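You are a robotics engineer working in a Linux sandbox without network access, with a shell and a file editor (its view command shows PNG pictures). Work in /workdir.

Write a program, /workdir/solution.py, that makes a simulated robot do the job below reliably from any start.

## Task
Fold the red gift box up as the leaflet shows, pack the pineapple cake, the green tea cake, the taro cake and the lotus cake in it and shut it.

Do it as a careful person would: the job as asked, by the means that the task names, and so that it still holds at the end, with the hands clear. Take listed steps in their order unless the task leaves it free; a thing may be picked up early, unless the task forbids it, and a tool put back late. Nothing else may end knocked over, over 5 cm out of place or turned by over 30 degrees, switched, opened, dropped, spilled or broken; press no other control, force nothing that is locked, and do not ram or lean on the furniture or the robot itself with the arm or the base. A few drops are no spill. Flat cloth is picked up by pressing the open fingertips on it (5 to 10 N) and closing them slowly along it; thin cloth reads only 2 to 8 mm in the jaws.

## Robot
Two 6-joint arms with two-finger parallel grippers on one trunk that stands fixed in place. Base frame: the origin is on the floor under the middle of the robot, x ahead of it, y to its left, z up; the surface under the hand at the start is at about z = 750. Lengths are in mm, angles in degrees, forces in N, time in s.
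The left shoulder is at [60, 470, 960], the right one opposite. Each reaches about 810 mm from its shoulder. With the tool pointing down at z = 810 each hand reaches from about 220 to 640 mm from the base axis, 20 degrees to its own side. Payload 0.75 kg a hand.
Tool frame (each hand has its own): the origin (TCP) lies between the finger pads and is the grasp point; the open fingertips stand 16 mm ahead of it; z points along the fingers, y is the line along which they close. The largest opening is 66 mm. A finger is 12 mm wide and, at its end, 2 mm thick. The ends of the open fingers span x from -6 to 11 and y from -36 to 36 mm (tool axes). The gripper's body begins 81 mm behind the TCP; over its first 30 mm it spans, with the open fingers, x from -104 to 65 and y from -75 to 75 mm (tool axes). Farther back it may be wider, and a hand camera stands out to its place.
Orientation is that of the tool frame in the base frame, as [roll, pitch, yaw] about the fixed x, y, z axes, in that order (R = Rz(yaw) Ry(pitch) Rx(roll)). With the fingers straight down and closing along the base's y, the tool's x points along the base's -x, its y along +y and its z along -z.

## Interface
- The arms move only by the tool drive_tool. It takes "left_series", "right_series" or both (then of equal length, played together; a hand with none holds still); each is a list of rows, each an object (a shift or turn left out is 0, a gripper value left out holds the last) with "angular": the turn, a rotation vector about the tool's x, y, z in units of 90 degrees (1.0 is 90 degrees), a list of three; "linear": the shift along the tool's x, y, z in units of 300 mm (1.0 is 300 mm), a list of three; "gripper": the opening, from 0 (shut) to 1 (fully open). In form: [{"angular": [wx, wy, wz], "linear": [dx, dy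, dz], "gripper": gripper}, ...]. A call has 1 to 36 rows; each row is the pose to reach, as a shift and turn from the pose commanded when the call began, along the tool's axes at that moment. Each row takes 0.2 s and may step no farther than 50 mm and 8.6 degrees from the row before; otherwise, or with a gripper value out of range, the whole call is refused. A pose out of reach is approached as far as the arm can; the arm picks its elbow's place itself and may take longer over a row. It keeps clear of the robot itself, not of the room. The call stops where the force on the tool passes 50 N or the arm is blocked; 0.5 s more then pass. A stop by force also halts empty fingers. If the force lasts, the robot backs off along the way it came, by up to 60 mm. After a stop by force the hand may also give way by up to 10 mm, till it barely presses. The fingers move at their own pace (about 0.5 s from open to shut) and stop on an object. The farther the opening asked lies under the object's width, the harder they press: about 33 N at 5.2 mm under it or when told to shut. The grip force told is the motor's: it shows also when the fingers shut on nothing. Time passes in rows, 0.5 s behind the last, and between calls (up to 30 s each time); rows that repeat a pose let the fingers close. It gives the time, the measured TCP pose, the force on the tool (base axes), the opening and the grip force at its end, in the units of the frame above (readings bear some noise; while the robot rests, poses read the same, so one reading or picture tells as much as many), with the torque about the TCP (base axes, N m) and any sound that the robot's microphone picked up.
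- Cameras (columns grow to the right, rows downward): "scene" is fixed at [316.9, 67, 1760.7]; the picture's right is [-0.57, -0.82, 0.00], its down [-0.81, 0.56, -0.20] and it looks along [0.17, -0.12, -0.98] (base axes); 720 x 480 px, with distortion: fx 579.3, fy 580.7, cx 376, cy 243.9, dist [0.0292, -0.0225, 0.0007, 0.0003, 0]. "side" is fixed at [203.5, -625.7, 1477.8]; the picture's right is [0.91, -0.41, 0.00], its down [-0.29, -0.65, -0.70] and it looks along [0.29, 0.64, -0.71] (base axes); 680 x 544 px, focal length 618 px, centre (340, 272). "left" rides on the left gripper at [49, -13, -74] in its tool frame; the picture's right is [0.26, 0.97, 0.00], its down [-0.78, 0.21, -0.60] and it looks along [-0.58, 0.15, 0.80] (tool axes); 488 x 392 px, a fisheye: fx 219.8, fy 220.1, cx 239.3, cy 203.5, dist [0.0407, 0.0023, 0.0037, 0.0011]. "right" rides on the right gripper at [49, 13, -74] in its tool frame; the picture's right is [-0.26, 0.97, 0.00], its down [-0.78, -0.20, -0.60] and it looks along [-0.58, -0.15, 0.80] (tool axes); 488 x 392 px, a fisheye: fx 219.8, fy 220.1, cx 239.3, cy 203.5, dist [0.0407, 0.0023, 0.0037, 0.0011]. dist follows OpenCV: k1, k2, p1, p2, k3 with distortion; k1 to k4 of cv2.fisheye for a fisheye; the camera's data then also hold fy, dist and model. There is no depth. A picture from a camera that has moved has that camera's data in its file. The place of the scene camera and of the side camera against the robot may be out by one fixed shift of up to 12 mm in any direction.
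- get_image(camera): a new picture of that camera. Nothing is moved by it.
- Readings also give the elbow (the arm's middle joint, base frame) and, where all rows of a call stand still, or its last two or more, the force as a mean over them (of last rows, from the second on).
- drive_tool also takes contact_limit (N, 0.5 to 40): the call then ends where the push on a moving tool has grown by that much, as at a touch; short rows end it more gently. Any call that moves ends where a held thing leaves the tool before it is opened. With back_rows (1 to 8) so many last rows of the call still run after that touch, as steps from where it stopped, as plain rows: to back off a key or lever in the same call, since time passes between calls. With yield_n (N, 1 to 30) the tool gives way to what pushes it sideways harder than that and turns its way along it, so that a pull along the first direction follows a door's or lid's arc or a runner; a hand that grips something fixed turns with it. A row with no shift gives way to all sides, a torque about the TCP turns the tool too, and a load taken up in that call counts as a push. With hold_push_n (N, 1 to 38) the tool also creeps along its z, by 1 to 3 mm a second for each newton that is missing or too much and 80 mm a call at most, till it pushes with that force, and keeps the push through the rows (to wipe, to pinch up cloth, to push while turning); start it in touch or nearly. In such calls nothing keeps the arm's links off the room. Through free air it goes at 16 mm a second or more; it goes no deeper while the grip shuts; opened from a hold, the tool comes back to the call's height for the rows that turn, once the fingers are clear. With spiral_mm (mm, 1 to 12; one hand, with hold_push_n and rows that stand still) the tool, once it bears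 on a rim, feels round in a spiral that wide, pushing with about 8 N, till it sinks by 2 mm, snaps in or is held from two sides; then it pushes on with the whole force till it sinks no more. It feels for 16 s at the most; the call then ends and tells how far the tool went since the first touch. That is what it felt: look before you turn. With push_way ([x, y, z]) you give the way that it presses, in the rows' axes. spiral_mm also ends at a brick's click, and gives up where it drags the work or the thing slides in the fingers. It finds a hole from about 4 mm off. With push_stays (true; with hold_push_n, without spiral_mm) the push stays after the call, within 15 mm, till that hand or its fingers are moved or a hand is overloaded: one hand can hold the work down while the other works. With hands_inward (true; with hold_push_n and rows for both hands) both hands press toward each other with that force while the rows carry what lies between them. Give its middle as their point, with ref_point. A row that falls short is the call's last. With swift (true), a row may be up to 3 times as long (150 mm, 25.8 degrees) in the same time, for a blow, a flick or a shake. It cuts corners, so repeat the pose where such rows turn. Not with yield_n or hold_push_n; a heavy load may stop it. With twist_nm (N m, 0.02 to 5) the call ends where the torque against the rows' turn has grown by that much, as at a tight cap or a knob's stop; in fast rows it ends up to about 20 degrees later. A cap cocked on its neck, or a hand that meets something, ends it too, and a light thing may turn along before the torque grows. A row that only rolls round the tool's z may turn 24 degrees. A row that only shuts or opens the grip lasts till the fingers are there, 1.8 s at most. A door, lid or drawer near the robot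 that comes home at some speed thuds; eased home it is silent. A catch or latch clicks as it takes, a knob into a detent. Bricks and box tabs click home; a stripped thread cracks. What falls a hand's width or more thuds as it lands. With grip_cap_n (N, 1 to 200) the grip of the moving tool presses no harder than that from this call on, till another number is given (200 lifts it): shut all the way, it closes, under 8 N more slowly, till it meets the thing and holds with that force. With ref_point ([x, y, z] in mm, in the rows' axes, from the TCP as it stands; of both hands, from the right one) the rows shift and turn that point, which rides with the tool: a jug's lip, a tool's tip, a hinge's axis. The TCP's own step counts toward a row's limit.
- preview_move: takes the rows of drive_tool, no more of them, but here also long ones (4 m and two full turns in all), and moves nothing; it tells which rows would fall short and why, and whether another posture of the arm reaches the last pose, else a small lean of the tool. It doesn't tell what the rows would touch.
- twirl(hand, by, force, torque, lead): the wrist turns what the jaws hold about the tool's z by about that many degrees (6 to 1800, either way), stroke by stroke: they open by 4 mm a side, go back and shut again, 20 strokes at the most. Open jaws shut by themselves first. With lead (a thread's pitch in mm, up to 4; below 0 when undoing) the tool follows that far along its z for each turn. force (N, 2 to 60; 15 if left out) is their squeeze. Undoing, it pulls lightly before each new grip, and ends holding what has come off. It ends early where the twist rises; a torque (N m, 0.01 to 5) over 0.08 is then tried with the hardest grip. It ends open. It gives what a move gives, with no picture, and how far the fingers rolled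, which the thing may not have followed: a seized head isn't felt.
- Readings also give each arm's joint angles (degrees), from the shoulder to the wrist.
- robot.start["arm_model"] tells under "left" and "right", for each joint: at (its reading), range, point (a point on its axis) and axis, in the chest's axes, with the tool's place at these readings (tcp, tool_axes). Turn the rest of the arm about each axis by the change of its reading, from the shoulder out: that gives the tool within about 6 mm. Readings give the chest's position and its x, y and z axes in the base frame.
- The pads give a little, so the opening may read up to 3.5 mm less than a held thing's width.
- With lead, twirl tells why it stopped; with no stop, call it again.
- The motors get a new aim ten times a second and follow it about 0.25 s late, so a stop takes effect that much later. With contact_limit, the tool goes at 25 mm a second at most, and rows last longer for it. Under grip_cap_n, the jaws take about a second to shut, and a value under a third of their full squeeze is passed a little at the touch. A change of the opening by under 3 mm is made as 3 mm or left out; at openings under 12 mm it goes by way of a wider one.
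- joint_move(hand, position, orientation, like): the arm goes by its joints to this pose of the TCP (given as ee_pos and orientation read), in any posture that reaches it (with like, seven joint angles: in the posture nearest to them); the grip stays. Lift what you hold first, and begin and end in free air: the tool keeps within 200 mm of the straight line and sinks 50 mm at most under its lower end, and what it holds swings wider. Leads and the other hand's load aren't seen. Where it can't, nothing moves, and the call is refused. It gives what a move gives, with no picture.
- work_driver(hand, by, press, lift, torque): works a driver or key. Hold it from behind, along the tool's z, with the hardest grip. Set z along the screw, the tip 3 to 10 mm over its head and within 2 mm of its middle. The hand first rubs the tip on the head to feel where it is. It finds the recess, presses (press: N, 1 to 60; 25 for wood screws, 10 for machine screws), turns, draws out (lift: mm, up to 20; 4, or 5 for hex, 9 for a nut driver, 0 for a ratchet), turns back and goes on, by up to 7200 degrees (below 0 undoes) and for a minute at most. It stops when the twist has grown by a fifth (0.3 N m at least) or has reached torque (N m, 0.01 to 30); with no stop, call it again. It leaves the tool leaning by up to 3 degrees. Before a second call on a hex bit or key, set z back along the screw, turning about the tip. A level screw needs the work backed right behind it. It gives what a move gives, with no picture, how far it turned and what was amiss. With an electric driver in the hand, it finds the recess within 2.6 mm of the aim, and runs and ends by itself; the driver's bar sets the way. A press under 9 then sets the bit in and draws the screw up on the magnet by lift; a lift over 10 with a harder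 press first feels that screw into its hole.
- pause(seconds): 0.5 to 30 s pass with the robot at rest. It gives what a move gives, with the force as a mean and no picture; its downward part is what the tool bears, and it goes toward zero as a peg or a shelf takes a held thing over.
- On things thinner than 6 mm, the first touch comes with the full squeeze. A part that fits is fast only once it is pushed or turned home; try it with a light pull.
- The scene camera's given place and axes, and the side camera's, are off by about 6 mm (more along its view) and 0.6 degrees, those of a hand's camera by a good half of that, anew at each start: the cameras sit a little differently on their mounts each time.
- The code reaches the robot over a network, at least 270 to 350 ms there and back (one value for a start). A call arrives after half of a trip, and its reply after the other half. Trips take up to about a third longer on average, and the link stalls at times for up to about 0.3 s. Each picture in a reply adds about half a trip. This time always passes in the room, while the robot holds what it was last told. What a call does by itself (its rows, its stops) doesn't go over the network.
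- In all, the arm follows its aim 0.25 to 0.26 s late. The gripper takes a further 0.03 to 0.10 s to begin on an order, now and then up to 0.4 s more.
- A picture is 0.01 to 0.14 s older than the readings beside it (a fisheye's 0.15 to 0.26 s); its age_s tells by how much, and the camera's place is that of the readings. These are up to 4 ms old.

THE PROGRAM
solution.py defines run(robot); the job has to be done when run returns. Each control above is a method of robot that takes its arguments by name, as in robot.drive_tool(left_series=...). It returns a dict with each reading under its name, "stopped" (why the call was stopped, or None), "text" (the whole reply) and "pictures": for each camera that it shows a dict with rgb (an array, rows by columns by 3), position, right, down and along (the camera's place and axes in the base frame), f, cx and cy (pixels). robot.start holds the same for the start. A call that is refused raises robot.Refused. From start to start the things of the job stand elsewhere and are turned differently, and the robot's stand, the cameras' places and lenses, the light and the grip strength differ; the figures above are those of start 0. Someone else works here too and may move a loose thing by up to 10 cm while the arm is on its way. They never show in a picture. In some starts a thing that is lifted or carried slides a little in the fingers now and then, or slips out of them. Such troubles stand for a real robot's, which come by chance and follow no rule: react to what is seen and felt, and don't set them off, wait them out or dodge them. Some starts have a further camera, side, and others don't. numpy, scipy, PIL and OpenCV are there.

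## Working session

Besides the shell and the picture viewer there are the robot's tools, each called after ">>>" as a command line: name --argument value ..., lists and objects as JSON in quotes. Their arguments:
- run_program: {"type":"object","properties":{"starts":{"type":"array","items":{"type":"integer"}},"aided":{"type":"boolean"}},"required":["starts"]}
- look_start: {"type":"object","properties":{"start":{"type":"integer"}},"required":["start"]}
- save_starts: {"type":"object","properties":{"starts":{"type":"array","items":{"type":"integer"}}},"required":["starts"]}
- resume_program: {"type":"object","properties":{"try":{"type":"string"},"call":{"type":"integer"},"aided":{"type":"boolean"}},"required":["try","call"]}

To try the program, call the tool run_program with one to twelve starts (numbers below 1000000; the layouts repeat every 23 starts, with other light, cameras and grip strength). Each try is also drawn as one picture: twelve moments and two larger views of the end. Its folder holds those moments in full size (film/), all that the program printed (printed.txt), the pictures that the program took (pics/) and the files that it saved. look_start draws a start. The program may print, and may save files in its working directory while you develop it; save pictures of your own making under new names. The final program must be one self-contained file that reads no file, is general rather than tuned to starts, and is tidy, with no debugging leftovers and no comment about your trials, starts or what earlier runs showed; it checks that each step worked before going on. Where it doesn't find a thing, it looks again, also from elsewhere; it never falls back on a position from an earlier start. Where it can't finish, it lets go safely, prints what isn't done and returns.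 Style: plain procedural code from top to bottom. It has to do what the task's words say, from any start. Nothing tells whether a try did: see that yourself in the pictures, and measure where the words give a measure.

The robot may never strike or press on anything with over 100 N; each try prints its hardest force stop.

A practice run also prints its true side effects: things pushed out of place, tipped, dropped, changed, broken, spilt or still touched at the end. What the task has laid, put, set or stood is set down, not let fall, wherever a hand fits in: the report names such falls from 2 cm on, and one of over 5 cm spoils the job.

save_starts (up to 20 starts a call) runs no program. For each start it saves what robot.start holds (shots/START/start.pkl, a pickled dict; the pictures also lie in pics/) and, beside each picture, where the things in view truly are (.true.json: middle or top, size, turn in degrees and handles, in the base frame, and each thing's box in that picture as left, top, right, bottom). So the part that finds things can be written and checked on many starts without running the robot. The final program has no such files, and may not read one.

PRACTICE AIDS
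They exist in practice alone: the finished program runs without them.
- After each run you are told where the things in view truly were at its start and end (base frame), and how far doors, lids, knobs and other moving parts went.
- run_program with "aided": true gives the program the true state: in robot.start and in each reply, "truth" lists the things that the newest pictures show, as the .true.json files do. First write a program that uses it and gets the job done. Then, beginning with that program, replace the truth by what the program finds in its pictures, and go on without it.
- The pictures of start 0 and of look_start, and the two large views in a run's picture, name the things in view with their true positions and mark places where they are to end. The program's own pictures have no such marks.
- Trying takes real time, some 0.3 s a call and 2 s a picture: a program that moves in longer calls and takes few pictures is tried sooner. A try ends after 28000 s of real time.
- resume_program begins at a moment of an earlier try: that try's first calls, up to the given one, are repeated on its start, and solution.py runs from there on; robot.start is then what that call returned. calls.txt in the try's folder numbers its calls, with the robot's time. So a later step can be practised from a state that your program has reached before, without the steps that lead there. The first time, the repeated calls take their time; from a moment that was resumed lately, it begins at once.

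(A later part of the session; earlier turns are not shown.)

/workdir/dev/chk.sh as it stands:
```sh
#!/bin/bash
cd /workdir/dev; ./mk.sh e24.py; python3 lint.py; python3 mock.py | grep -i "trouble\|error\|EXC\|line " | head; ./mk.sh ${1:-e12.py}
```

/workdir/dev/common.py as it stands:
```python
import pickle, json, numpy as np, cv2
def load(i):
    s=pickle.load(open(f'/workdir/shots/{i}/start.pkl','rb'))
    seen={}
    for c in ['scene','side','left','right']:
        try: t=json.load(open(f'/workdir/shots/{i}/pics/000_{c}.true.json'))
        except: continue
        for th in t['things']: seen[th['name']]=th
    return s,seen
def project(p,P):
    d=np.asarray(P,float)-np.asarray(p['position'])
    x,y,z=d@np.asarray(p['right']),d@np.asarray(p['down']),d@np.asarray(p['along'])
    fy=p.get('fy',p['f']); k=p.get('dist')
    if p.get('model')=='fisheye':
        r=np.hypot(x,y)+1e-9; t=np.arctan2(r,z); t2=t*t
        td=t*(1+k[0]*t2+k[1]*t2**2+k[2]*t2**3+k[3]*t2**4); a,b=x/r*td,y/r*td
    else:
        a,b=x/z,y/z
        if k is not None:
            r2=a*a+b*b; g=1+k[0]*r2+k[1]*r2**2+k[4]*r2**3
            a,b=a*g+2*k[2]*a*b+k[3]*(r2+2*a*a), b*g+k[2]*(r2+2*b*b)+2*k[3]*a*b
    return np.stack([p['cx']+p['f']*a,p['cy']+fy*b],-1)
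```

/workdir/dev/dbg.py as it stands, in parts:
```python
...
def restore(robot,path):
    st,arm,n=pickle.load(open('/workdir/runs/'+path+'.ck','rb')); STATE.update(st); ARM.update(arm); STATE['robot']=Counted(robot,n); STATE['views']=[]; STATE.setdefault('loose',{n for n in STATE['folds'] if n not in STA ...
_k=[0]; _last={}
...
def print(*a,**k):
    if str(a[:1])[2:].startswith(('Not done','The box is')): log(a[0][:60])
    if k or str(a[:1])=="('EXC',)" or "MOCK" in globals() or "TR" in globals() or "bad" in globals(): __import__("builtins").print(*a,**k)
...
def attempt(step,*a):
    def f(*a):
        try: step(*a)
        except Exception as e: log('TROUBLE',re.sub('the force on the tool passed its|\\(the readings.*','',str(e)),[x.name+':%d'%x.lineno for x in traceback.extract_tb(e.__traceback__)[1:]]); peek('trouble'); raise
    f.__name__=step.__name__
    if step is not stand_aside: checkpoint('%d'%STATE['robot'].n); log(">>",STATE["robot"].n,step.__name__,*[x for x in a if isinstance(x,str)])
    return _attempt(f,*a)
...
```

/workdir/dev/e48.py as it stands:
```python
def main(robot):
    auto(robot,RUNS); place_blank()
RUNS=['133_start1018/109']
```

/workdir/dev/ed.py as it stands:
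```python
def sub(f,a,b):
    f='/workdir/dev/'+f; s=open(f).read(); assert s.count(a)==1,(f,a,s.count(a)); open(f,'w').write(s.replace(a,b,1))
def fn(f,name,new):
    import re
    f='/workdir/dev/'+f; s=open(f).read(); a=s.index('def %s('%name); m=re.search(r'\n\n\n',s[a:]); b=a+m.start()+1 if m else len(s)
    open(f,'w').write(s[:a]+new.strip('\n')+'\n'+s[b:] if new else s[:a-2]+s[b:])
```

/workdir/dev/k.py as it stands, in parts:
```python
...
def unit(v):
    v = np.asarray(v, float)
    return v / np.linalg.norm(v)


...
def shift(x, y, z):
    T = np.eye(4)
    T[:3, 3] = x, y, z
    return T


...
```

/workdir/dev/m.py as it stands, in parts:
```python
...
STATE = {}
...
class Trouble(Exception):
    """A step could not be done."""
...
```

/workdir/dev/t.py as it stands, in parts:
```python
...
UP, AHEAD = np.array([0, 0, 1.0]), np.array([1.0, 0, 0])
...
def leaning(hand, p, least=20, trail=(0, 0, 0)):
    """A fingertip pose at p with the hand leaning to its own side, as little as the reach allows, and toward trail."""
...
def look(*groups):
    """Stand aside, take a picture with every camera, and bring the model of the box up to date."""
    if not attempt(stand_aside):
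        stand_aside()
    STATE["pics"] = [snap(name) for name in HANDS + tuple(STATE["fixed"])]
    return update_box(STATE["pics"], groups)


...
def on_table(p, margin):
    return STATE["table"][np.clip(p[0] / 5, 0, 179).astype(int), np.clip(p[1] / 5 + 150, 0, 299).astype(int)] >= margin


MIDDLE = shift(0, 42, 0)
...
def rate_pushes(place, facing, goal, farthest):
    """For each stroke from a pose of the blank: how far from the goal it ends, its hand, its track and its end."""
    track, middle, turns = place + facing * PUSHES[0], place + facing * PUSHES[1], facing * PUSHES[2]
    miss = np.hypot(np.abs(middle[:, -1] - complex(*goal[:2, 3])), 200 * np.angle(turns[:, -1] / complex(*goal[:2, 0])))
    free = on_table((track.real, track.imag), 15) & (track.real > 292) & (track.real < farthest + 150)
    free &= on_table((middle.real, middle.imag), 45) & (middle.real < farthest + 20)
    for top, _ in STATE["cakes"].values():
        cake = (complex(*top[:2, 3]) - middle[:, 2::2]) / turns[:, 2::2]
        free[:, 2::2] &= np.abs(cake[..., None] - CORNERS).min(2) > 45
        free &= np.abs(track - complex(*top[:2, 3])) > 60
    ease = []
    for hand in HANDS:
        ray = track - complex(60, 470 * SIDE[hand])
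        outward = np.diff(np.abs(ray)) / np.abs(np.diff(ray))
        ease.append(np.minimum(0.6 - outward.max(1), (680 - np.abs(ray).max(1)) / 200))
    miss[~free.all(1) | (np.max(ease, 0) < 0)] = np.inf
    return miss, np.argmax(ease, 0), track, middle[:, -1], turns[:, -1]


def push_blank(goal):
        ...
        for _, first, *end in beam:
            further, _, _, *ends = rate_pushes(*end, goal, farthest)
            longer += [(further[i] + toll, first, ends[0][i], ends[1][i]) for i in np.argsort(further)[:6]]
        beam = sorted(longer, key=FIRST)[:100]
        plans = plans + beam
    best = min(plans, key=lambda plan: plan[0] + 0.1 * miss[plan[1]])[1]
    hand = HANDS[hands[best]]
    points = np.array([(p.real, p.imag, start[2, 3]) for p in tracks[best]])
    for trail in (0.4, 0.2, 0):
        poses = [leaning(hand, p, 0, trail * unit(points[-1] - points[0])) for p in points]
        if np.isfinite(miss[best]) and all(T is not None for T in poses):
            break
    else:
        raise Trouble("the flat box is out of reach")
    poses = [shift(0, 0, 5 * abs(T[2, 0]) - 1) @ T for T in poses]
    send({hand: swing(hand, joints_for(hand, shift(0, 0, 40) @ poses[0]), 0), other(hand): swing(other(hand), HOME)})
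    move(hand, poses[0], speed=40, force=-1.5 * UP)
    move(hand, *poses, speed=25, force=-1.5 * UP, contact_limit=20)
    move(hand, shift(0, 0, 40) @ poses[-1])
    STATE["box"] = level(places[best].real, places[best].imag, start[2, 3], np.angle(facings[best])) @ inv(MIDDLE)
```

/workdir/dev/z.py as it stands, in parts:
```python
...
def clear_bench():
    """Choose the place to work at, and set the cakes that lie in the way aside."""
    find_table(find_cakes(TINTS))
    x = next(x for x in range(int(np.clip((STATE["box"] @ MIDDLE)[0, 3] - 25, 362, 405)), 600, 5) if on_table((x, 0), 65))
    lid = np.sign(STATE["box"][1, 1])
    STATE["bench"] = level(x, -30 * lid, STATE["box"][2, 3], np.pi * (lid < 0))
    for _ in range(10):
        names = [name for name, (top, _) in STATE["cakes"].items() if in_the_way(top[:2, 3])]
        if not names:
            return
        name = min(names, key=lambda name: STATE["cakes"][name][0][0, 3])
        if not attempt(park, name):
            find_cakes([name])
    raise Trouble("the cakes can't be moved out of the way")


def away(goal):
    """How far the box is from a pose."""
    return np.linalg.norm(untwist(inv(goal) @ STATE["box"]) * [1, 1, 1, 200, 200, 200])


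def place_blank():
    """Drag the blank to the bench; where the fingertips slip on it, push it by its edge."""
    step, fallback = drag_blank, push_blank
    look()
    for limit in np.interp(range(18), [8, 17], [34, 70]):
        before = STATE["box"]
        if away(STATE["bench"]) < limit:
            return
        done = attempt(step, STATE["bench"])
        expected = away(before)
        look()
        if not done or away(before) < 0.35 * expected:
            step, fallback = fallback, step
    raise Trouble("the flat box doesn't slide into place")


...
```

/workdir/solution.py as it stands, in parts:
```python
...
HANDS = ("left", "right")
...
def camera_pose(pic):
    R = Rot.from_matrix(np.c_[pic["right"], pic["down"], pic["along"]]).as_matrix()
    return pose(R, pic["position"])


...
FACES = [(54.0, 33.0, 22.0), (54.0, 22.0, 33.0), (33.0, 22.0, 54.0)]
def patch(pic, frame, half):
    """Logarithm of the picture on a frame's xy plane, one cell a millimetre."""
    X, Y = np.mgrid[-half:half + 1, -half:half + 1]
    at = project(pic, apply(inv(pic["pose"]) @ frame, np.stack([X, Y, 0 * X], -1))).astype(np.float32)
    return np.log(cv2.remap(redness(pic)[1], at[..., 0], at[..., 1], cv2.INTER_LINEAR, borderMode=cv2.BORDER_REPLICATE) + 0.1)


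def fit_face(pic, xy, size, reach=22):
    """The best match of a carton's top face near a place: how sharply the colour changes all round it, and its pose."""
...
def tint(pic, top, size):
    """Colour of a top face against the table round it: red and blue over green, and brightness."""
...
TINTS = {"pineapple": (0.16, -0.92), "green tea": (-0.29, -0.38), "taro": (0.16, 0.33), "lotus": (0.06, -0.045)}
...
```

>>> resume_program --try "133_start1018" --call 109

```text
start 1018: the program ran to its end; ended at 542 s after 150 calls; force stops 0; side effects: none; picture: runs/143_start1018/film.png
truly, at the start (base frame, mm): red gift box middle [400.0, -163.0, 755.0], turned -56.0 degrees; pineapple cake middle [513.0, 206.0, 764.0], turned 11.0 degrees; red gift box inside top [403.0, -161.0, 756.0], turned -56.0 degrees; green tea cake middle [588.0, 127.0, 764.0], turned -1.0 degrees; taro cake middle [369.0, -386.0, 764.0], turned -53.0 degrees; lotus cake middle [606.0, -351.0, 764.0], turned 29.0 degrees; red gift box right front ear middle [395.0, -297.0, 755.0], turned to -0.0 degrees (shut 90.0, open 0.0); red gift box left inner wall middle [302.0, -19.0, 755.0], turned to 0.0 degrees (shut 90.0, open 0.0); red gift box front wall middle [333.0, -208.0, 755.0], turned to 0.0 degrees (shut 90.0, open 0.0); red gift box left wall top middle [318.0, -43.0, 755.0], turned to 0.0 degrees (shut 90.0, open 0.0); red gift box right outer wall middle [464.0, -259.0, 755.0], turned to -0.0 degrees (shut 90.0, open 0.0); red gift box right wall top middle [481.0, -283.0, 755.0], turned to 0.0 degrees (shut 90.0, open 0.0); red gift box left outer wall middle [335.0, -68.0, 755.0], turned to -0.0 degrees (shut 90.0, open 0.0); red gift box right inner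 wall middle [497.0, -308.0, 755.0], turned to 0.0 degrees (shut 90.0, open 0.0); red gift box left back ear middle [404.0, -29.0, 755.0], turned to 0.0 degrees (shut 90.0, open 0.0); red gift box left front ear middle [273.0, -118.0, 755.0], turned to -0.0 degrees (shut 90.0, open 0.0)
truly, at the end (base frame, mm): red gift box middle [361.0, -6.0, 755.0], turned -3.0 degrees; pineapple cake middle [335.0, 335.0, 764.0], turned 10.0 degrees; red gift box inside top [361.0, -2.0, 757.0], turned -3.0 degrees; green tea cake middle [454.0, 335.0, 764.0], turned 0.0 degrees; taro cake middle [334.0, -437.0, 764.0], turned -53.0 degrees; lotus cake middle [606.0, -351.0, 764.0], turned 29.0 degrees; red gift box lid middle [370.0, 154.0, 755.0], turned to 0.1 degrees (shut 90.0, open 0.0); red gift box tuck flap middle [374.0, 229.0, 755.0], turned to -0.1 degrees (shut 90.0, open 0.0); red gift box left lid wing middle [274.0, 160.0, 755.0], turned to 0.0 degrees (shut 90.0, open 0.0); red gift box back wall middle [365.0, 75.0, 755.0], turned to -0.1 degrees (shut 90.0, open 0.0); red gift box front wall middle [357.0, -86.0, 755.0], turned to -0.0 degrees (shut 90.0, open 0.0); red gift box right lid wing middle [466.0, 149.0, 755.0], turned to 0.0 degrees (shut 90.0, open 0.0); red gift box left back ear middle [257.0, 79.0, 755.0], turned to 0.0 degrees (shut 90.0, open 0.0); red gift box left front ear middle [248.0, -79.0, 755.0], turned to 0.0 degrees (shut 90.0, open 0.0); red gift box right front ear middle [465.0, -91.0, 755.0], turned to 0.0 degrees (shut 90.0, open 0.0); red gift box right back ear middle [474.0, 68.0, 755.0], turned to 0.0 degrees (shut 90.0, open 0.0)
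truly, parts that move: red gift box right front ear turns from 90 (shut) to 0 (open) degrees: -0 at the start, -0 to -0 on the way, 0 at the end; red gift box left inner wall turns from 90 (shut) to 0 (open) degrees: 0 at the start, 0 to 0 on the way, -0 at the end; red gift box front wall turns from 90 (shut) to 0 (open) degrees: 0 at the start, -0.1 to 0 on the way, -0 at the end; red gift box left wall top turns from 90 (shut) to 0 (open) degrees: 0 at the start, 0 to 0 on the way, -0 at the end; red gift box right outer wall turns from 90 (shut) to 0 (open) degrees: -0 at the start, -0 to -0 on the way, -0 at the end; red gift box right wall top turns from 90 (shut) to 0 (open) degrees: 0 at the start, 0 to 0 on the way, 0 at the end; red gift box left outer wall turns from 90 (shut) to 0 (open) degrees: -0 at the start, -0.4 to -0 on the way, -0.4 at the end; red gift box right inner wall turns from 90 (shut) to 0 (open) degrees: 0 at the start, 0 to 0 on the way, 0 at the end
```

```bash
cd /workdir/dev; cat ../runs/143_start1018/log.txt | grep -v "^#" | cut -c1-140
```

```text
133_start1018/109
look 0.84 (0s) box [ 404.4 -165.7  753.8] -56.1 moved [-0.3 -0.  -0. ] 
>> 116 drag_blank
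look 0.87 (2s) box [ 407.3 -158.5  753.8] -55.4 moved [   2.3 -128.5  -55.4] 
>> 127 push_blank
look 0.85 (0s) box [ 397.  -136.9  753.8] -53.8 moved [ 6.8 -6.3 -7. ] 
>> 138 push_blank
look 0.90 (0s) box [345.6 -19.  753.8] -47.9 moved [ 1.9  0.1 -6.3] 
>> 149 push_blank
look 0.90 (0s) box [331.5 -13.  753.8] -32.0 moved [-9.3 -9.1 -1.4] 
>> 160 push_blank
look 0.90 (0s) box [322.8 -27.2 753.8] -31.6 moved [0.1 3.4 0.6] 
>> 171 push_blank
look 0.90 (0s) box [341.8  -4.4 753.8] -24.9 moved [-10.2   0.9  -4.9] 
>> 182 push_blank
look 0.90 (0s) box [337.4 -15.  753.8] -24.8 moved [0.4 8.5 0.4] 
>> 193 push_blank
look 0.90 (0s) box [326.2 -22.6 753.8] -32.1 moved [-3.3 -2.6  0.5] 
>> 204 push_blank
look 0.90 (0s) box [361.6  29.3 753.8] -16.6 moved [-18.5   7.5  -7.7] 
>> 215 push_blank
look 0.90 (0s) box [348.4 -29.3 753.8] -11.4 moved [-8.6  4.7 -4.6] 
>> 226 push_blank
look 0.89 (0s) box [358.2  -9.9 753.8] -8.9 moved [-13.8 -21.9  -5.8] 
>> 237 push_blank
look 0.90 (0s) box [355.4 -32.2 753.8] -6.7 moved [-3.4  5.7 -2.2] 
>> 248 push_blank
look 0.90 (0s) box [366.   -7.7 753.8] -3.3 moved [-3.7 -2.2 -1.8] 
CHECKPOINT end call 259
```

```bash
cd /workdir/dev; cat > /tmp/e.py <<'E'
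from ed import *
sub('t.py','''    miss = np.hypot(np.abs(middle[:, -1] - complex(*goal[:2, 3])), 200 * np.angle(turns[:, -1] / complex(*goal[:2, 0])))
''','''    aim = np.clip(middle[:, -1].real, STATE["nearest"], goal[0, 3]) + 1j * goal[1, 3]
    miss = np.hypot(np.abs(middle[:, -1] - aim), 200 * np.angle(turns[:, -1] / complex(*goal[:2, 0])))
''')
sub('t.py','''    for trail in (0.4, 0.2, 0):
        poses = [leaning(hand, p, 0, trail * unit(points[-1] - points[0])) for p in points]
''','''    way = unit(points[-1] - points[0])
    for trail in (0.4, 0.2, 0):
        poses = [leaning(hand, p, 0, trail * way) for p in points]
''')
sub('t.py','''speed=25, force=-1.5 * UP, contact_limit=20)''','''speed=25, force=1.5 * (way - UP), contact_limit=20)''')
sub('z.py','''    x = next(x for x in range(int(np.clip((STATE["box"] @ MIDDLE)[0, 3] - 25, 362, 405)), 600, 5) if on_table((x, 0), 65))
''','''    STATE["nearest"] = next((x for x in range(362, 450, 5) if on_table((x, 0), 65)), 450)
    x = max(STATE["nearest"], min((STATE["box"] @ MIDDLE)[0, 3] - 25, 405))
''')
fn('z.py','place_blank','''def place_blank():
    """Drag the blank to the bench, or a little nearer; where the fingertips slip on it, push it by its edge."""
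    step, fallback, goal = drag_blank, push_blank, STATE["bench"]
    look()
    for limit in np.interp(range(18), [7, 17], [34, 70]):
        before = STATE["box"]
        if away(shift(np.clip(before[0, 3], STATE["nearest"], goal[0, 3]) - goal[0, 3], 0, 0) @ goal) < limit:
            return
        done = attempt(step, goal)
        expected = away(before)
        look()
        if not done or away(before) < 0.35 * expected:
            step, fallback = fallback, step
    raise Trouble("the flat box doesn't slide into place")
''')
sub('dbg.py',"STATE['carrying']=False;","STATE['carrying']=False; STATE.setdefault('nearest',362);")
E
PYTHONPATH=. python3 /tmp/e.py; ./chk.sh e48.py && echo built; python3 - <<'E'
import pickle,glob
import numpy as np
seen={}
for f in sorted(glob.glob('/workdir/runs/1*_start*/end.ck')):
    st,_,_=pickle.load(open(f,'rb'))
    if 'table' in st:
        n=int(f.split('start')[1].split('/')[0]); T=st['table']
        seen[n]=next(x for x in range(250,600,5) if T[x//5,150]>=65)
print(sorted(seen.items()))
E
```

```text
undefined set() unused set()
built
[(4, 285), (5, 290), (6, 330), (7, 305), (8, 255), (11, 280), (14, 250), (17, 250), (19, 255), (21, 275), (22, 335), (1001, 280), (1002, 300), (1003, 300), (1004, 250), (1005, 325), (1006, 250), (1007, 285), (1008, 255), (1009, 395), (1010, 290), (1011, 330), (1012, 355), (1013, 330), (1014, 255), (1015, 255), (1016, 290), (1017, 290), (1018, 330), (1019, 305), (1020, 255), (1021, 275)]
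```

>>> resume_program --try "133_start1018" --call 109

```text
start 1018: the program ran to its end; ended at 447 s after 106 calls; force stops 0; side effects: none; picture: runs/144_start1018/film.png
truly, at the start (base frame, mm): red gift box middle [400.0, -163.0, 755.0], turned -56.0 degrees; pineapple cake middle [513.0, 206.0, 764.0], turned 11.0 degrees; red gift box inside top [403.0, -161.0, 756.0], turned -56.0 degrees; green tea cake middle [588.0, 127.0, 764.0], turned -1.0 degrees; taro cake middle [369.0, -386.0, 764.0], turned -53.0 degrees; lotus cake middle [606.0, -351.0, 764.0], turned 29.0 degrees; red gift box right front ear middle [395.0, -297.0, 755.0], turned to -0.0 degrees (shut 90.0, open 0.0); red gift box left inner wall middle [302.0, -19.0, 755.0], turned to 0.0 degrees (shut 90.0, open 0.0); red gift box front wall middle [333.0, -208.0, 755.0], turned to 0.0 degrees (shut 90.0, open 0.0); red gift box left wall top middle [318.0, -43.0, 755.0], turned to 0.0 degrees (shut 90.0, open 0.0); red gift box right outer wall middle [464.0, -259.0, 755.0], turned to -0.0 degrees (shut 90.0, open 0.0); red gift box right wall top middle [481.0, -283.0, 755.0], turned to 0.0 degrees (shut 90.0, open 0.0); red gift box left outer wall middle [335.0, -68.0, 755.0], turned to -0.0 degrees (shut 90.0, open 0.0); red gift box right inner wall middle [497.0, -308.0, 755.0], turned to 0.0 degrees (shut 90.0, open 0.0); red gift box left back ear middle [404.0, -29.0, 755.0], turned to 0.0 degrees (shut 90.0, open 0.0); red gift box left front ear middle [273.0, -118.0, 755.0], turned to -0.0 degrees (shut 90.0, open 0.0)
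truly, at the end (base frame, mm): red gift box middle [332.0, -12.0, 755.0], turned -1.0 degrees; pineapple cake middle [335.0, 335.0, 764.0], turned 10.0 degrees; red gift box inside top [332.0, -8.0, 757.0], turned -1.0 degrees; green tea cake middle [454.0, 335.0, 764.0], turned 0.0 degrees; taro cake middle [334.0, -437.0, 764.0], turned -53.0 degrees; lotus cake middle [606.0, -351.0, 764.0], turned 29.0 degrees; red gift box lid middle [335.0, 148.0, 755.0], turned to 0.0 degrees (shut 90.0, open 0.0); red gift box tuck flap middle [336.0, 223.0, 755.0], turned to -0.0 degrees (shut 90.0, open 0.0); red gift box left lid wing middle [238.0, 150.0, 755.0], turned to 0.0 degrees (shut 90.0, open 0.0); red gift box back wall middle [333.0, 69.0, 755.0], turned to -0.0 degrees (shut 90.0, open 0.0); red gift box front wall middle [330.0, -92.0, 755.0], turned to -0.0 degrees (shut 90.0, open 0.0); red gift box right lid wing middle [431.0, 147.0, 755.0], turned to 0.0 degrees (shut 90.0, open 0.0); red gift box left back ear middle [225.0, 69.0, 755.0], turned to 0.0 degrees (shut 90.0, open 0.0); red gift box left front ear middle [222.0, -89.0, 755.0], turned to 0.0 degrees (shut 90.0, open 0.0); red gift box right back ear middle [442.0, 65.0, 755.0], turned to 0.1 degrees (shut 90.0, open 0.0); red gift box right front ear middle [439.0, -93.0, 755.0], turned to 0.0 degrees (shut 90.0, open 0.0)
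truly, parts that move: red gift box right front ear turns from 90 (shut) to 0 (open) degrees: -0 at the start, -0 to -0 on the way, 0 at the end; red gift box left inner wall turns from 90 (shut) to 0 (open) degrees: 0 at the start, 0 to 0 on the way, 0 at the end; red gift box front wall turns from 90 (shut) to 0 (open) degrees: 0 at the start, 0 to 0 on the way, -0 at the end; red gift box left wall top turns from 90 (shut) to 0 (open) degrees: 0 at the start, 0 to 0 on the way, 0 at the end; red gift box right outer wall turns from 90 (shut) to 0 (open) degrees: -0 at the start, -0 to -0 on the way, -0 at the end; red gift box right wall top turns from 90 (shut) to 0 (open) degrees: 0 at the start, 0 to 0 on the way, 0 at the end; red gift box left outer wall turns from 90 (shut) to 0 (open) degrees: -0 at the start, -0.1 to -0 on the way, -0.1 at the end; red gift box right inner wall turns from 90 (shut) to 0 (open) degrees: 0 at the start, 0 to 0 on the way, 0 at the end
```

```bash
cd /workdir/dev; cat ../runs/144_start1018/log.txt | grep -v "^#" | cut -c1-140; cat an40.py; ls ../shots | head -50; ls ../shots/3 ../shots/3/pics
```

```text
133_start1018/109
look 0.84 (0s) box [ 404.6 -165.8  753.8] -56.1 moved [ 0.   0.  -0.1] 
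>> 116 drag_blank
look 0.87 (2s) box [ 406.7 -159.4  753.8] -55.4 moved [   1.7 -129.4  -55.4] 
>> 127 push_blank
look 0.88 (0s) box [ 383.8 -111.2  753.8] -41.1 moved [ 20.5 -12.8 -15.7] 
>> 138 push_blank
look 0.90 (0s) box [355.1 -69.5 753.8] -26.1 moved [ 25.7 -11.1 -14.9] 
>> 149 push_blank
look 0.90 (0s) box [322.2 -56.  753.8] -19.3 moved [-9.9 -8.8 -4.1] 
>> 160 push_blank
look 0.90 (0s) box [314.6 -55.9 753.8] -14.4 moved [-4.5 -3.9  0.4] 
>> 171 push_blank
look 0.90 (0s) box [310.1 -56.6 753.8] -9.5 moved [-2.7 -3.1  0.6] 
>> 182 push_blank
look 0.90 (0s) box [316.6 -43.3 753.8] -7.7 moved [-16.3 -28.4  -6.5] 
>> 193 drag_blank
look 0.89 (0s) box [320.6 -43.2 753.8] -7.2 moved [-84.4 -13.2  -7.2] 
>> 204 push_blank
look 0.90 (0s) box [336.9 -14.  753.8] -1.2 moved [1.6 2.8 0.8] 
CHECKPOINT end call 215
import sys; sys.path.insert(0,'/workdir')
from solution import *
import solution as S, builtins
print=builtins.print
f=sys.argv[1]
pics,box,truth=pickle.load(open(f,'rb')); STATE['box']=box
xy=np.array([float(sys.argv[3]),float(sys.argv[4])]); name=sys.argv[2]
print(box[2,3],spot_cakes(pics[:8])[name],spot_cakes(pics)[name])
ims=[]
for p in pics[:16]:
    s,top=fit_face(p,xy,FACES[0],14); print(p['name'],'%.3f'%s,top[:2,3],np.round(tint(p,top,FACES[0]),3).tolist())
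    ims.append(cv2.resize(np.clip((np.exp(patch(p,level(*xy,box[2,3]+22,0),70))-0.1)*200,0,255).astype(np.uint8),None,fx=1.5,fy=1.5))
cv2.imwrite('/workdir/v/m.png',np.vstack([np.hstack(ims[:8]),np.hstack(ims[8:16])])[...,::-1] if len(ims)==16 else np.hstack(ims)[...,::-1])
0
1
10
11
12
13
14
15
16
17
18
19
2
20
21
22
23
24
25
3
4
5
6
7
8
9
../shots/3:
pics
start.pkl

../shots/3/pics:
000_left.json
000_left.png
000_left.true.json
000_right.json
000_right.png
000_right.true.json
000_scene.json
000_scene.png
000_scene.true.json
000_side.json
000_side.png
000_side.true.json
```

>>> save_starts --starts '[2001,2002,2003,2004,2005,2006,2007,2008,2009,2010,2011,2012,2013,2014,2015,2016,2017,2018,2019,2020]'

```text
shots/2001: start.pkl, pics/000_scene.true.json, pics/000_right.true.json, pics/000_left.true.json, pics/000_side.true.json
shots/2002: start.pkl, pics/000_scene.true.json, pics/000_right.true.json, pics/000_left.true.json, pics/000_side.true.json
shots/2003: start.pkl, pics/000_scene.true.json, pics/000_right.true.json, pics/000_left.true.json, pics/000_side.true.json
shots/2004: start.pkl, pics/000_scene.true.json, pics/000_right.true.json, pics/000_left.true.json, pics/000_side.true.json
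shots/2005: start.pkl, pics/000_scene.true.json, pics/000_right.true.json, pics/000_left.true.json, pics/000_side.true.json
shots/2006: start.pkl, pics/000_scene.true.json, pics/000_right.true.json, pics/000_left.true.json, pics/000_side.true.json
shots/2007: start.pkl, pics/000_scene.true.json, pics/000_right.true.json, pics/000_left.true.json, pics/000_side.true.json
shots/2008: start.pkl, pics/000_scene.true.json, pics/000_right.true.json, pics/000_left.true.json, pics/000_side.true.json
shots/2009: start.pkl, pics/000_scene.true.json, pics/000_right.true.json, pics/000_left.true.json, pics/000_side.true.json
shots/2010: start.pkl, pics/000_scene.true.json, pics/000_right.true.json, pics/000_left.true.json, pics/000_side.true.json
shots/2011: start.pkl, pics/000_scene.true.json, pics/000_right.true.json, pics/000_left.true.json, pics/000_side.true.json
shots/2012: start.pkl, pics/000_scene.true.json, pics/000_right.true.json, pics/000_left.true.json, pics/000_side.true.json
shots/2013: start.pkl, pics/000_scene.true.json, pics/000_right.true.json, pics/000_left.true.json, pics/000_side.true.json
shots/2014: start.pkl, pics/000_scene.true.json, pics/000_right.true.json, pics/000_left.true.json, pics/000_side.true.json
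shots/2015: start.pkl, pics/000_scene.true.json, pics/000_right.true.json, pics/000_left.true.json, pics/000_side.true.json
shots/2016: start.pkl, pics/000_scene.true.json, pics/000_right.true.json, pics/000_left.true.json, pics/000_side.true.json
shots/2017: start.pkl, pics/000_scene.true.json, pics/000_right.true.json, pics/000_left.true.json, pics/000_side.true.json
shots/2018: start.pkl, pics/000_scene.true.json, pics/000_right.true.json, pics/000_left.true.json, pics/000_side.true.json
shots/2019: start.pkl, pics/000_scene.true.json, pics/000_right.true.json, pics/000_left.true.json, pics/000_side.true.json
shots/2020: start.pkl, pics/000_scene.true.json, pics/000_right.true.json, pics/000_left.true.json, pics/000_side.true.json
```

```bash
cd /workdir/dev; cat c.py | head -70; cat ../shots/3/pics/000_scene.true.json | head -c 600
```

```text
# ---------------------------------------------------------------- seeing

def snap(name):
    """A new picture, with the camera's corrected pose."""
    pic = dict(STATE["robot"].get_image(camera=name)["pictures"][name], name=name)
    pic["pose"] = tip_pose(name) @ ARM[name]["mount"] if name in HANDS else STATE["fixed"][name]
    return pic


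def level(x, y, z, yaw):
    return shift(x, y, z) @ turn(2, yaw)


def from_above(pic, image, z, cell):
    """The image laid out on the level plane z: rows along x from 0, columns along y from -750."""
    X, Y = np.meshgrid(np.arange(0, 900, cell), np.arange(-750, 750, cell), indexing="ij")
    at = project(pic, apply(inv(pic["pose"]), np.stack([X, Y, np.full(X.shape, z)], -1))).astype(np.float32)
    return cv2.remap(image, at[..., 0], at[..., 1], cv2.INTER_LINEAR)


def search_blank(pic, z):
    """Rough pose of the flat blank in a picture, and the share of it that is seen red."""
    red, even = redness(pic)
    card = np.where(red > 0.22, 1.0, np.where(even[..., 1] > 0.6, -1.0, 0.0)).astype(np.float32)
    plan = from_above(pic, card, z + CARD, 4.0)
    best = (-np.inf, None)
    for yaw in np.radians(np.arange(0, 360, 3)):
        shape = np.zeros((151, 151), np.float32)
        for panel in PANELS.values():
            corners = np.array(panel[4]) @ turn(2, yaw)[:2, :2].T / 4 + 75
            cv2.fillPoly(shape, [np.round(corners[:, ::-1] * 8).astype(np.int32)], 1, shift=3)
        score = cv2.filter2D(plan, -1, 2 * shape - cv2.dilate(shape, np.ones((7, 7))), borderType=cv2.BORDER_CONSTANT)
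        i, j = np.unravel_index(np.argmax(score), score.shape)
        if score[i, j] / shape.sum() > best[0]:
            best = (score[i, j] / shape.sum(), level(4.0 * i, 4.0 * j - 750, z, yaw))
    return best


def fit_view(pic, view, reaches):
    """Pose of the flat blank in the camera's axes, and how firmly the picture fixes it; None if it doesn't fit."""
    for reach in reaches:
        _, P, pixels, normals, _ = silhouette(pic, view, FLAT)
        gap = find_edges(pic, pixels, normals, reach) if len(P) else np.zeros(0)
        seen = np.isfinite(gap)
        if seen.sum() < 50:
            return None
        P, normals, goal = P[seen], normals[seen], (pixels + normals * gap[:, None])[seen]
        for _ in range(4):
            misses = [np.sum((project(pic, apply(view @ twist(v), P)) - goal) * normals, 1)
                      for v in np.vstack([np.zeros(6), 1e-4 * np.eye(6)])]
            J = (np.array(misses[1:]) - misses[0]).T / 1e-4
            weight = 1 / (1 + (5 * misses[0] / reach) ** 2)
            firmness = J.T @ (J * weight[:, None]) + np.diag([0.01] * 3 + [100] * 3)
            view = view @ twist(-np.linalg.solve(firmness, J.T @ (weight * misses[0])))
    return (view, firmness) if np.median(np.abs(misses[0])) < 0.45 else None


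def calibrate():
    """Fit joint offsets, camera mounts and the blank's places to all pictures of the flat blank."""
    views, places = STATE["views"], STATE["places"]
    rigid = np.r_[1, 1, 1, np.radians([1, 1, 1])]
    spreads = {"table": np.array([30.0])}
    for hand in HANDS:
        spreads[hand, "offsets"] = np.radians([1.5, 0.7, 1, 3, 3, 2])
        spreads[hand, "mount"] = rigid * [3, 3, 3, 0.5, 0.5, 0.3]
        spreads[hand, "base"] = rigid * [1.5, 1.5, 1.5, 0.25, 0.25, 0.1]
    spreads.update({name: rigid * [8, 8, 12, 0.7, 0.7, 0.7] for name in STATE["fixed"]})
    spreads.update({i: np.array([30, 30, 0.1]) for i in range(len(places))})
{"time_s": 0.0, "things": [{"name": "red gift box", "centre": [425.0, 109.0, 748.0], "size": [176.0, 108.0, 3.0], "yaw": 113.0, "tilt": 0, "foot_top_z": [747.0, 750.0], "box": [269, 199, 369, 289]}, {"name": "pineapple cake", "centre": [457.0, 338.0, 758.0], "size": [54.0, 33.0, 22.0], "yaw": 148.0, "tilt": 0, "foot_top_z": [747.0, 769.0], "box": [192, 242, 218, 273]}, {"name": "red gift box inside", "top": [421.0, 108.0, 750.0], "size": [132.0, 81.0], "yaw": 113.0}, {"name": "green tea cake", "centre": [337.0, 352.0, 758.0], "size": [54.0, 33.0, 22.0], "yaw": -103.0, "tilt": 0, "foot_top_z": 
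```

```bash
cd /workdir/dev; cat > an43.py <<'E'
import sys,json,glob,os; sys.path.insert(0,'/workdir')
from solution import *
import builtins
print=builtins.print
res={}; ims=[]
for d in sorted(glob.glob('/workdir/shots/*'),key=lambda d:int(d.split('/')[-1])):
    n=int(d.split('/')[-1]); st=pickle.load(open(d+'/start.pkl','rb')); out={}; best=(1e9,None)
    for cam,p in st['pictures'].items():
        p=dict(p,name=cam); p['pose']=camera_pose(p)
        for t in json.load(open(d+'/pics/000_%s.true.json'%cam))['things']:
            if t['name'].endswith('cake'):
                STATE['box']=shift(0,0,t['foot_top_z'][0])
                s,top=fit_face(p,np.array(t['centre'][:2]),FACES[0],14 if cam not in HANDS else 30)
                c=tint(p,top,FACES[0])
                if s>0.005 and c[2]>-1.1:
                    out.setdefault(t['name'][:-5],[]).append(np.r_[c,s])
                    r=np.linalg.norm(p['pose'][:3,3]-t['centre'])/p['f']
                    if t['name'][0]=='l' and r<best[0]: best=(r,np.clip((np.exp(patch(p,top,50))-0.1)*200,0,255).astype(np.uint8))
    res[n]=out
    if best[1] is not None: cv2.putText(best[1],str(n),(2,12),0,0.4,(0,0,0)); ims.append(best[1])
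    print(n,*['%s%d %5.2f %5.2f %5.2f |'%(k[0],len(out[k]),*np.median(out[k],0)[:3]) if k in out else ' '*22 for k in TINTS])
pickle.dump(res,open('/tmp/tints.pkl','wb'))
ims+=[0*ims[0]]*(-len(ims)%11)
cv2.imwrite('/workdir/v/m.png',np.vstack([np.hstack(ims[i:i+11]) for i in range(0,len(ims),11)])[...,::-1])
E
python3 an43.py
```

```text
0 p2  0.15 -0.75 -0.23 | g3 -0.28 -0.37 -0.24 | t3  0.14  0.32 -0.46 | l2  0.04 -0.03 -0.25 |
1 p4  0.14 -0.94 -0.27 | g3 -0.27 -0.33 -0.28 | t4  0.16  0.32 -0.46 | l4  0.05 -0.05 -0.02 |
2 p3  0.24 -0.86 -0.11 | g3 -0.26 -0.39 -0.19 | t4  0.16  0.32 -0.38 | l3  0.08 -0.02  0.11 |
3 p4  0.17 -0.89 -0.25 | g4 -0.28 -0.24 -0.23 | t3  0.16  0.34 -0.41 | l3  0.07 -0.03 -0.10 |
4 p3  0.23 -0.75 -0.36 | g4 -0.24 -0.36 -0.45 | t3  0.13  0.32 -0.63 | l3  0.06 -0.03 -0.19 |
5 p4  0.16 -0.89 -0.21 | g4 -0.23 -0.33 -0.66 | t4  0.12  0.24 -0.43 | l3  0.06 -0.04 -0.03 |
6 p3  0.25 -0.92 -0.41 | g4 -0.28 -0.46 -0.29 | t3  0.16  0.36 -0.59 | l3  0.09 -0.05 -0.06 |
7 p3  0.16 -1.25 -0.21 | g4 -0.26 -0.36 -0.20 | t3  0.21  0.39 -0.50 | l4  0.08 -0.07 -0.03 |
8 p3  0.12 -0.72 -0.19 | g4 -0.29 -0.37 -0.31 | t3  0.16  0.31 -0.50 | l4  0.05 -0.07 -0.18 |
9 p4  0.16 -0.62 -0.21 | g3 -0.26 -0.38 -0.28 | t2  0.14  0.34 -0.40 | l3  0.07 -0.03 -0.00 |
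10 p4  0.11 -0.94 -0.06 | g3 -0.26 -0.28 -0.11 | t4  0.14  0.28 -0.31 | l2  0.04 -0.05  0.17 |
11 p3  0.19 -0.78 -0.05 | g4 -0.33 -0.47 -0.20 | t3  0.17  0.37 -0.35 | l2  0.08 -0.05  0.09 |
12 p4  0.14 -1.37 -0.26 | g4 -0.29 -0.33 -0.25 | t2  0.10  0.18 -0.17 | l4  0.03 -0.03  0.08 |
13 p4  0.21 -0.76 -0.29 | g3 -0.21 -0.34 -0.74 | t4  0.14  0.33 -0.40 | l3  0.06 -0.02  0.01 |
14 p3  0.10 -0.57 -0.41 | g3 -0.26 -0.30 -0.14 | t4  0.12  0.30 -0.35 | l3  0.03 -0.03  0.08 |
15 p4  0.12 -1.02 -0.01 | g2 -0.27 -0.30 -0.12 | t4  0.16  0.33 -0.55 | l3  0.05 -0.04  0.17 |
16 p4  0.14 -0.73 -0.45 | g3 -0.26 -0.35 -0.34 | t2  0.16  0.30 -0.56 | l2  0.05 -0.06 -0.15 |
17 p4  0.20 -0.78 -0.01 | g3 -0.20 -0.26 -0.18 | t4  0.15  0.34 -0.31 | l4  0.04 -0.03 -0.11 |
18 p3  0.14 -0.83 -0.14 | g4 -0.22 -0.31 -0.41 | t3  0.09  0.24 -0.40 | l3  0.04 -0.01  0.06 |
19 p4  0.10 -1.06 -0.42 | g3 -0.38 -0.42 -0.19 | t3  0.15  0.28 -0.49 | l4  0.05 -0.09 -0.21 |
20 p3  0.16 -1.39 -0.20 | g4 -0.30 -0.38 -0.33 | t4  0.16  0.32 -0.41 | l3  0.07 -0.06 -0.03 |
21 p4  0.13 -0.86  0.11 | g3 -0.33 -0.45 -0.04 | t4  0.19  0.31 -0.28 | l4  0.07 -0.08  0.20 |
22 p3  0.21 -0.65 -0.20 | g4 -0.23 -0.37 -0.48 | t2  0.08  0.19 -0.25 | l2  0.09 -0.03 -0.02 |
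23 p2  0.10 -0.91 -0.17 | g3 -0.25 -0.31 -0.26 | t4  0.15  0.25 -0.46 | l4  0.06 -0.06 -0.12 |
24 p3  0.13 -0.74  0.02 | g3 -0.28 -0.32 -0.14 | t3  0.18  0.35 -0.35 | l4  0.06 -0.04  0.18 |
25 p3  0.16 -0.42 -0.20 | g4 -0.28 -0.41 -0.20 | t3  0.16  0.37 -0.40 | l4  0.06 -0.03 -0.17 |
2001 p3  0.19 -1.13 -0.10 | g3 -0.28 -0.40 -0.14 | t4  0.16  0.34 -0.42 | l4  0.08 -0.05  0.04 |
2002 p3  0.24 -0.78 -0.25 | g4 -0.31 -0.54 -0.25 | t4  0.15  0.38 -0.60 | l4  0.07 -0.04 -0.17 |
2003 p3  0.18 -0.95  0.06 | g3 -0.29 -0.41 -0.01 | t3  0.15  0.33 -0.26 | l3  0.06 -0.04  0.23 |
2004 p4  0.20 -0.79 -0.32 | g4 -0.26 -0.36 -0.15 | t3  0.13  0.30 -0.31 | l3  0.04 -0.04 -0.27 |
2005 p4  0.17 -0.65 -0.16 | g3 -0.24 -0.33 -0.20 | t3  0.16  0.40 -0.32 | l3  0.06  0.00  0.10 |
2006 p4  0.16 -1.11 -0.38 | g3 -0.32 -0.40 -0.23 | t3  0.14  0.29 -0.31 | l4  0.06 -0.07  0.01 |
2007 p4  0.22 -0.84 -0.26 | g4 -0.26 -0.41 -0.23 | t3  0.12  0.32 -0.48 | l3  0.05 -0.03 -0.03 |
2008 p2  0.24 -0.84 -0.31 | g4 -0.25 -0.35 -0.24 | t3  0.14  0.33 -0.49 | l4  0.07 -0.04 -0.21 |
2009 p4  0.20 -0.66 -0.09 | g4 -0.27 -0.34 -0.16 | t4  0.12  0.30 -0.36 | l4  0.07 -0.03  0.09 |
2010 p4  0.22 -0.96 -0.17 | g4 -0.23 -0.37 -0.31 | t3  0.07  0.20 -0.06 | l3  0.08 -0.05 -0.05 |
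2011 p3  0.12 -1.02 -0.00 | g3 -0.23 -0.27  0.00 | t4  0.17  0.29 -0.64 | l3  0.05 -0.08  0.15 |
2012 p3  0.13 -0.49 -0.32 | g3 -0.24 -0.35 -0.51 | t3  0.14  0.25 -0.58 | l2  0.06 -0.06 -0.20 |
2013 p4  0.19 -0.61 -0.30 | g4 -0.19 -0.26 -0.27 | t3  0.12  0.32 -0.64 | l4  0.06 -0.01 -0.05 |
2014 p4  0.19 -1.13 -0.25 | g3 -0.37 -0.45 -0.24 | t4  0.15  0.35 -0.35 | l4  0.06 -0.06  0.01 |
2015 p4  0.12 -1.21 -0.17 | g3 -0.32 -0.43 -0.22 | t3  0.15  0.32 -0.47 | l3  0.05 -0.09  0.02 |
2016 p4  0.16 -0.91 -0.18 | g2 -0.28 -0.37 -0.19 | t4  0.16  0.33 -0.42 | l3  0.07 -0.05  0.06 |
2017 p3  0.20 -0.88 -0.10 | g3 -0.28 -0.45 -0.38 | t2  0.15  0.33 -0.38 | l2  0.06 -0.05  0.02 |
2018 p4  0.15 -1.21 -0.13 | g2 -0.40 -0.50 -0.09 | t4  0.20  0.42 -0.37 | l4  0.08 -0.08  0.03 |
2019 p4  0.27 -0.86 -0.25 | g4 -0.23 -0.45 -0.32 | t3  0.16  0.39 -0.45 | l3  0.08  0.03  0.06 |
2020 p3  0.18 -0.87 -0.22 | g4 -0.27 -0.39 -0.26 | t4  0.13  0.26 -0.50 | l4  0.07 -0.05 -0.02 |
```

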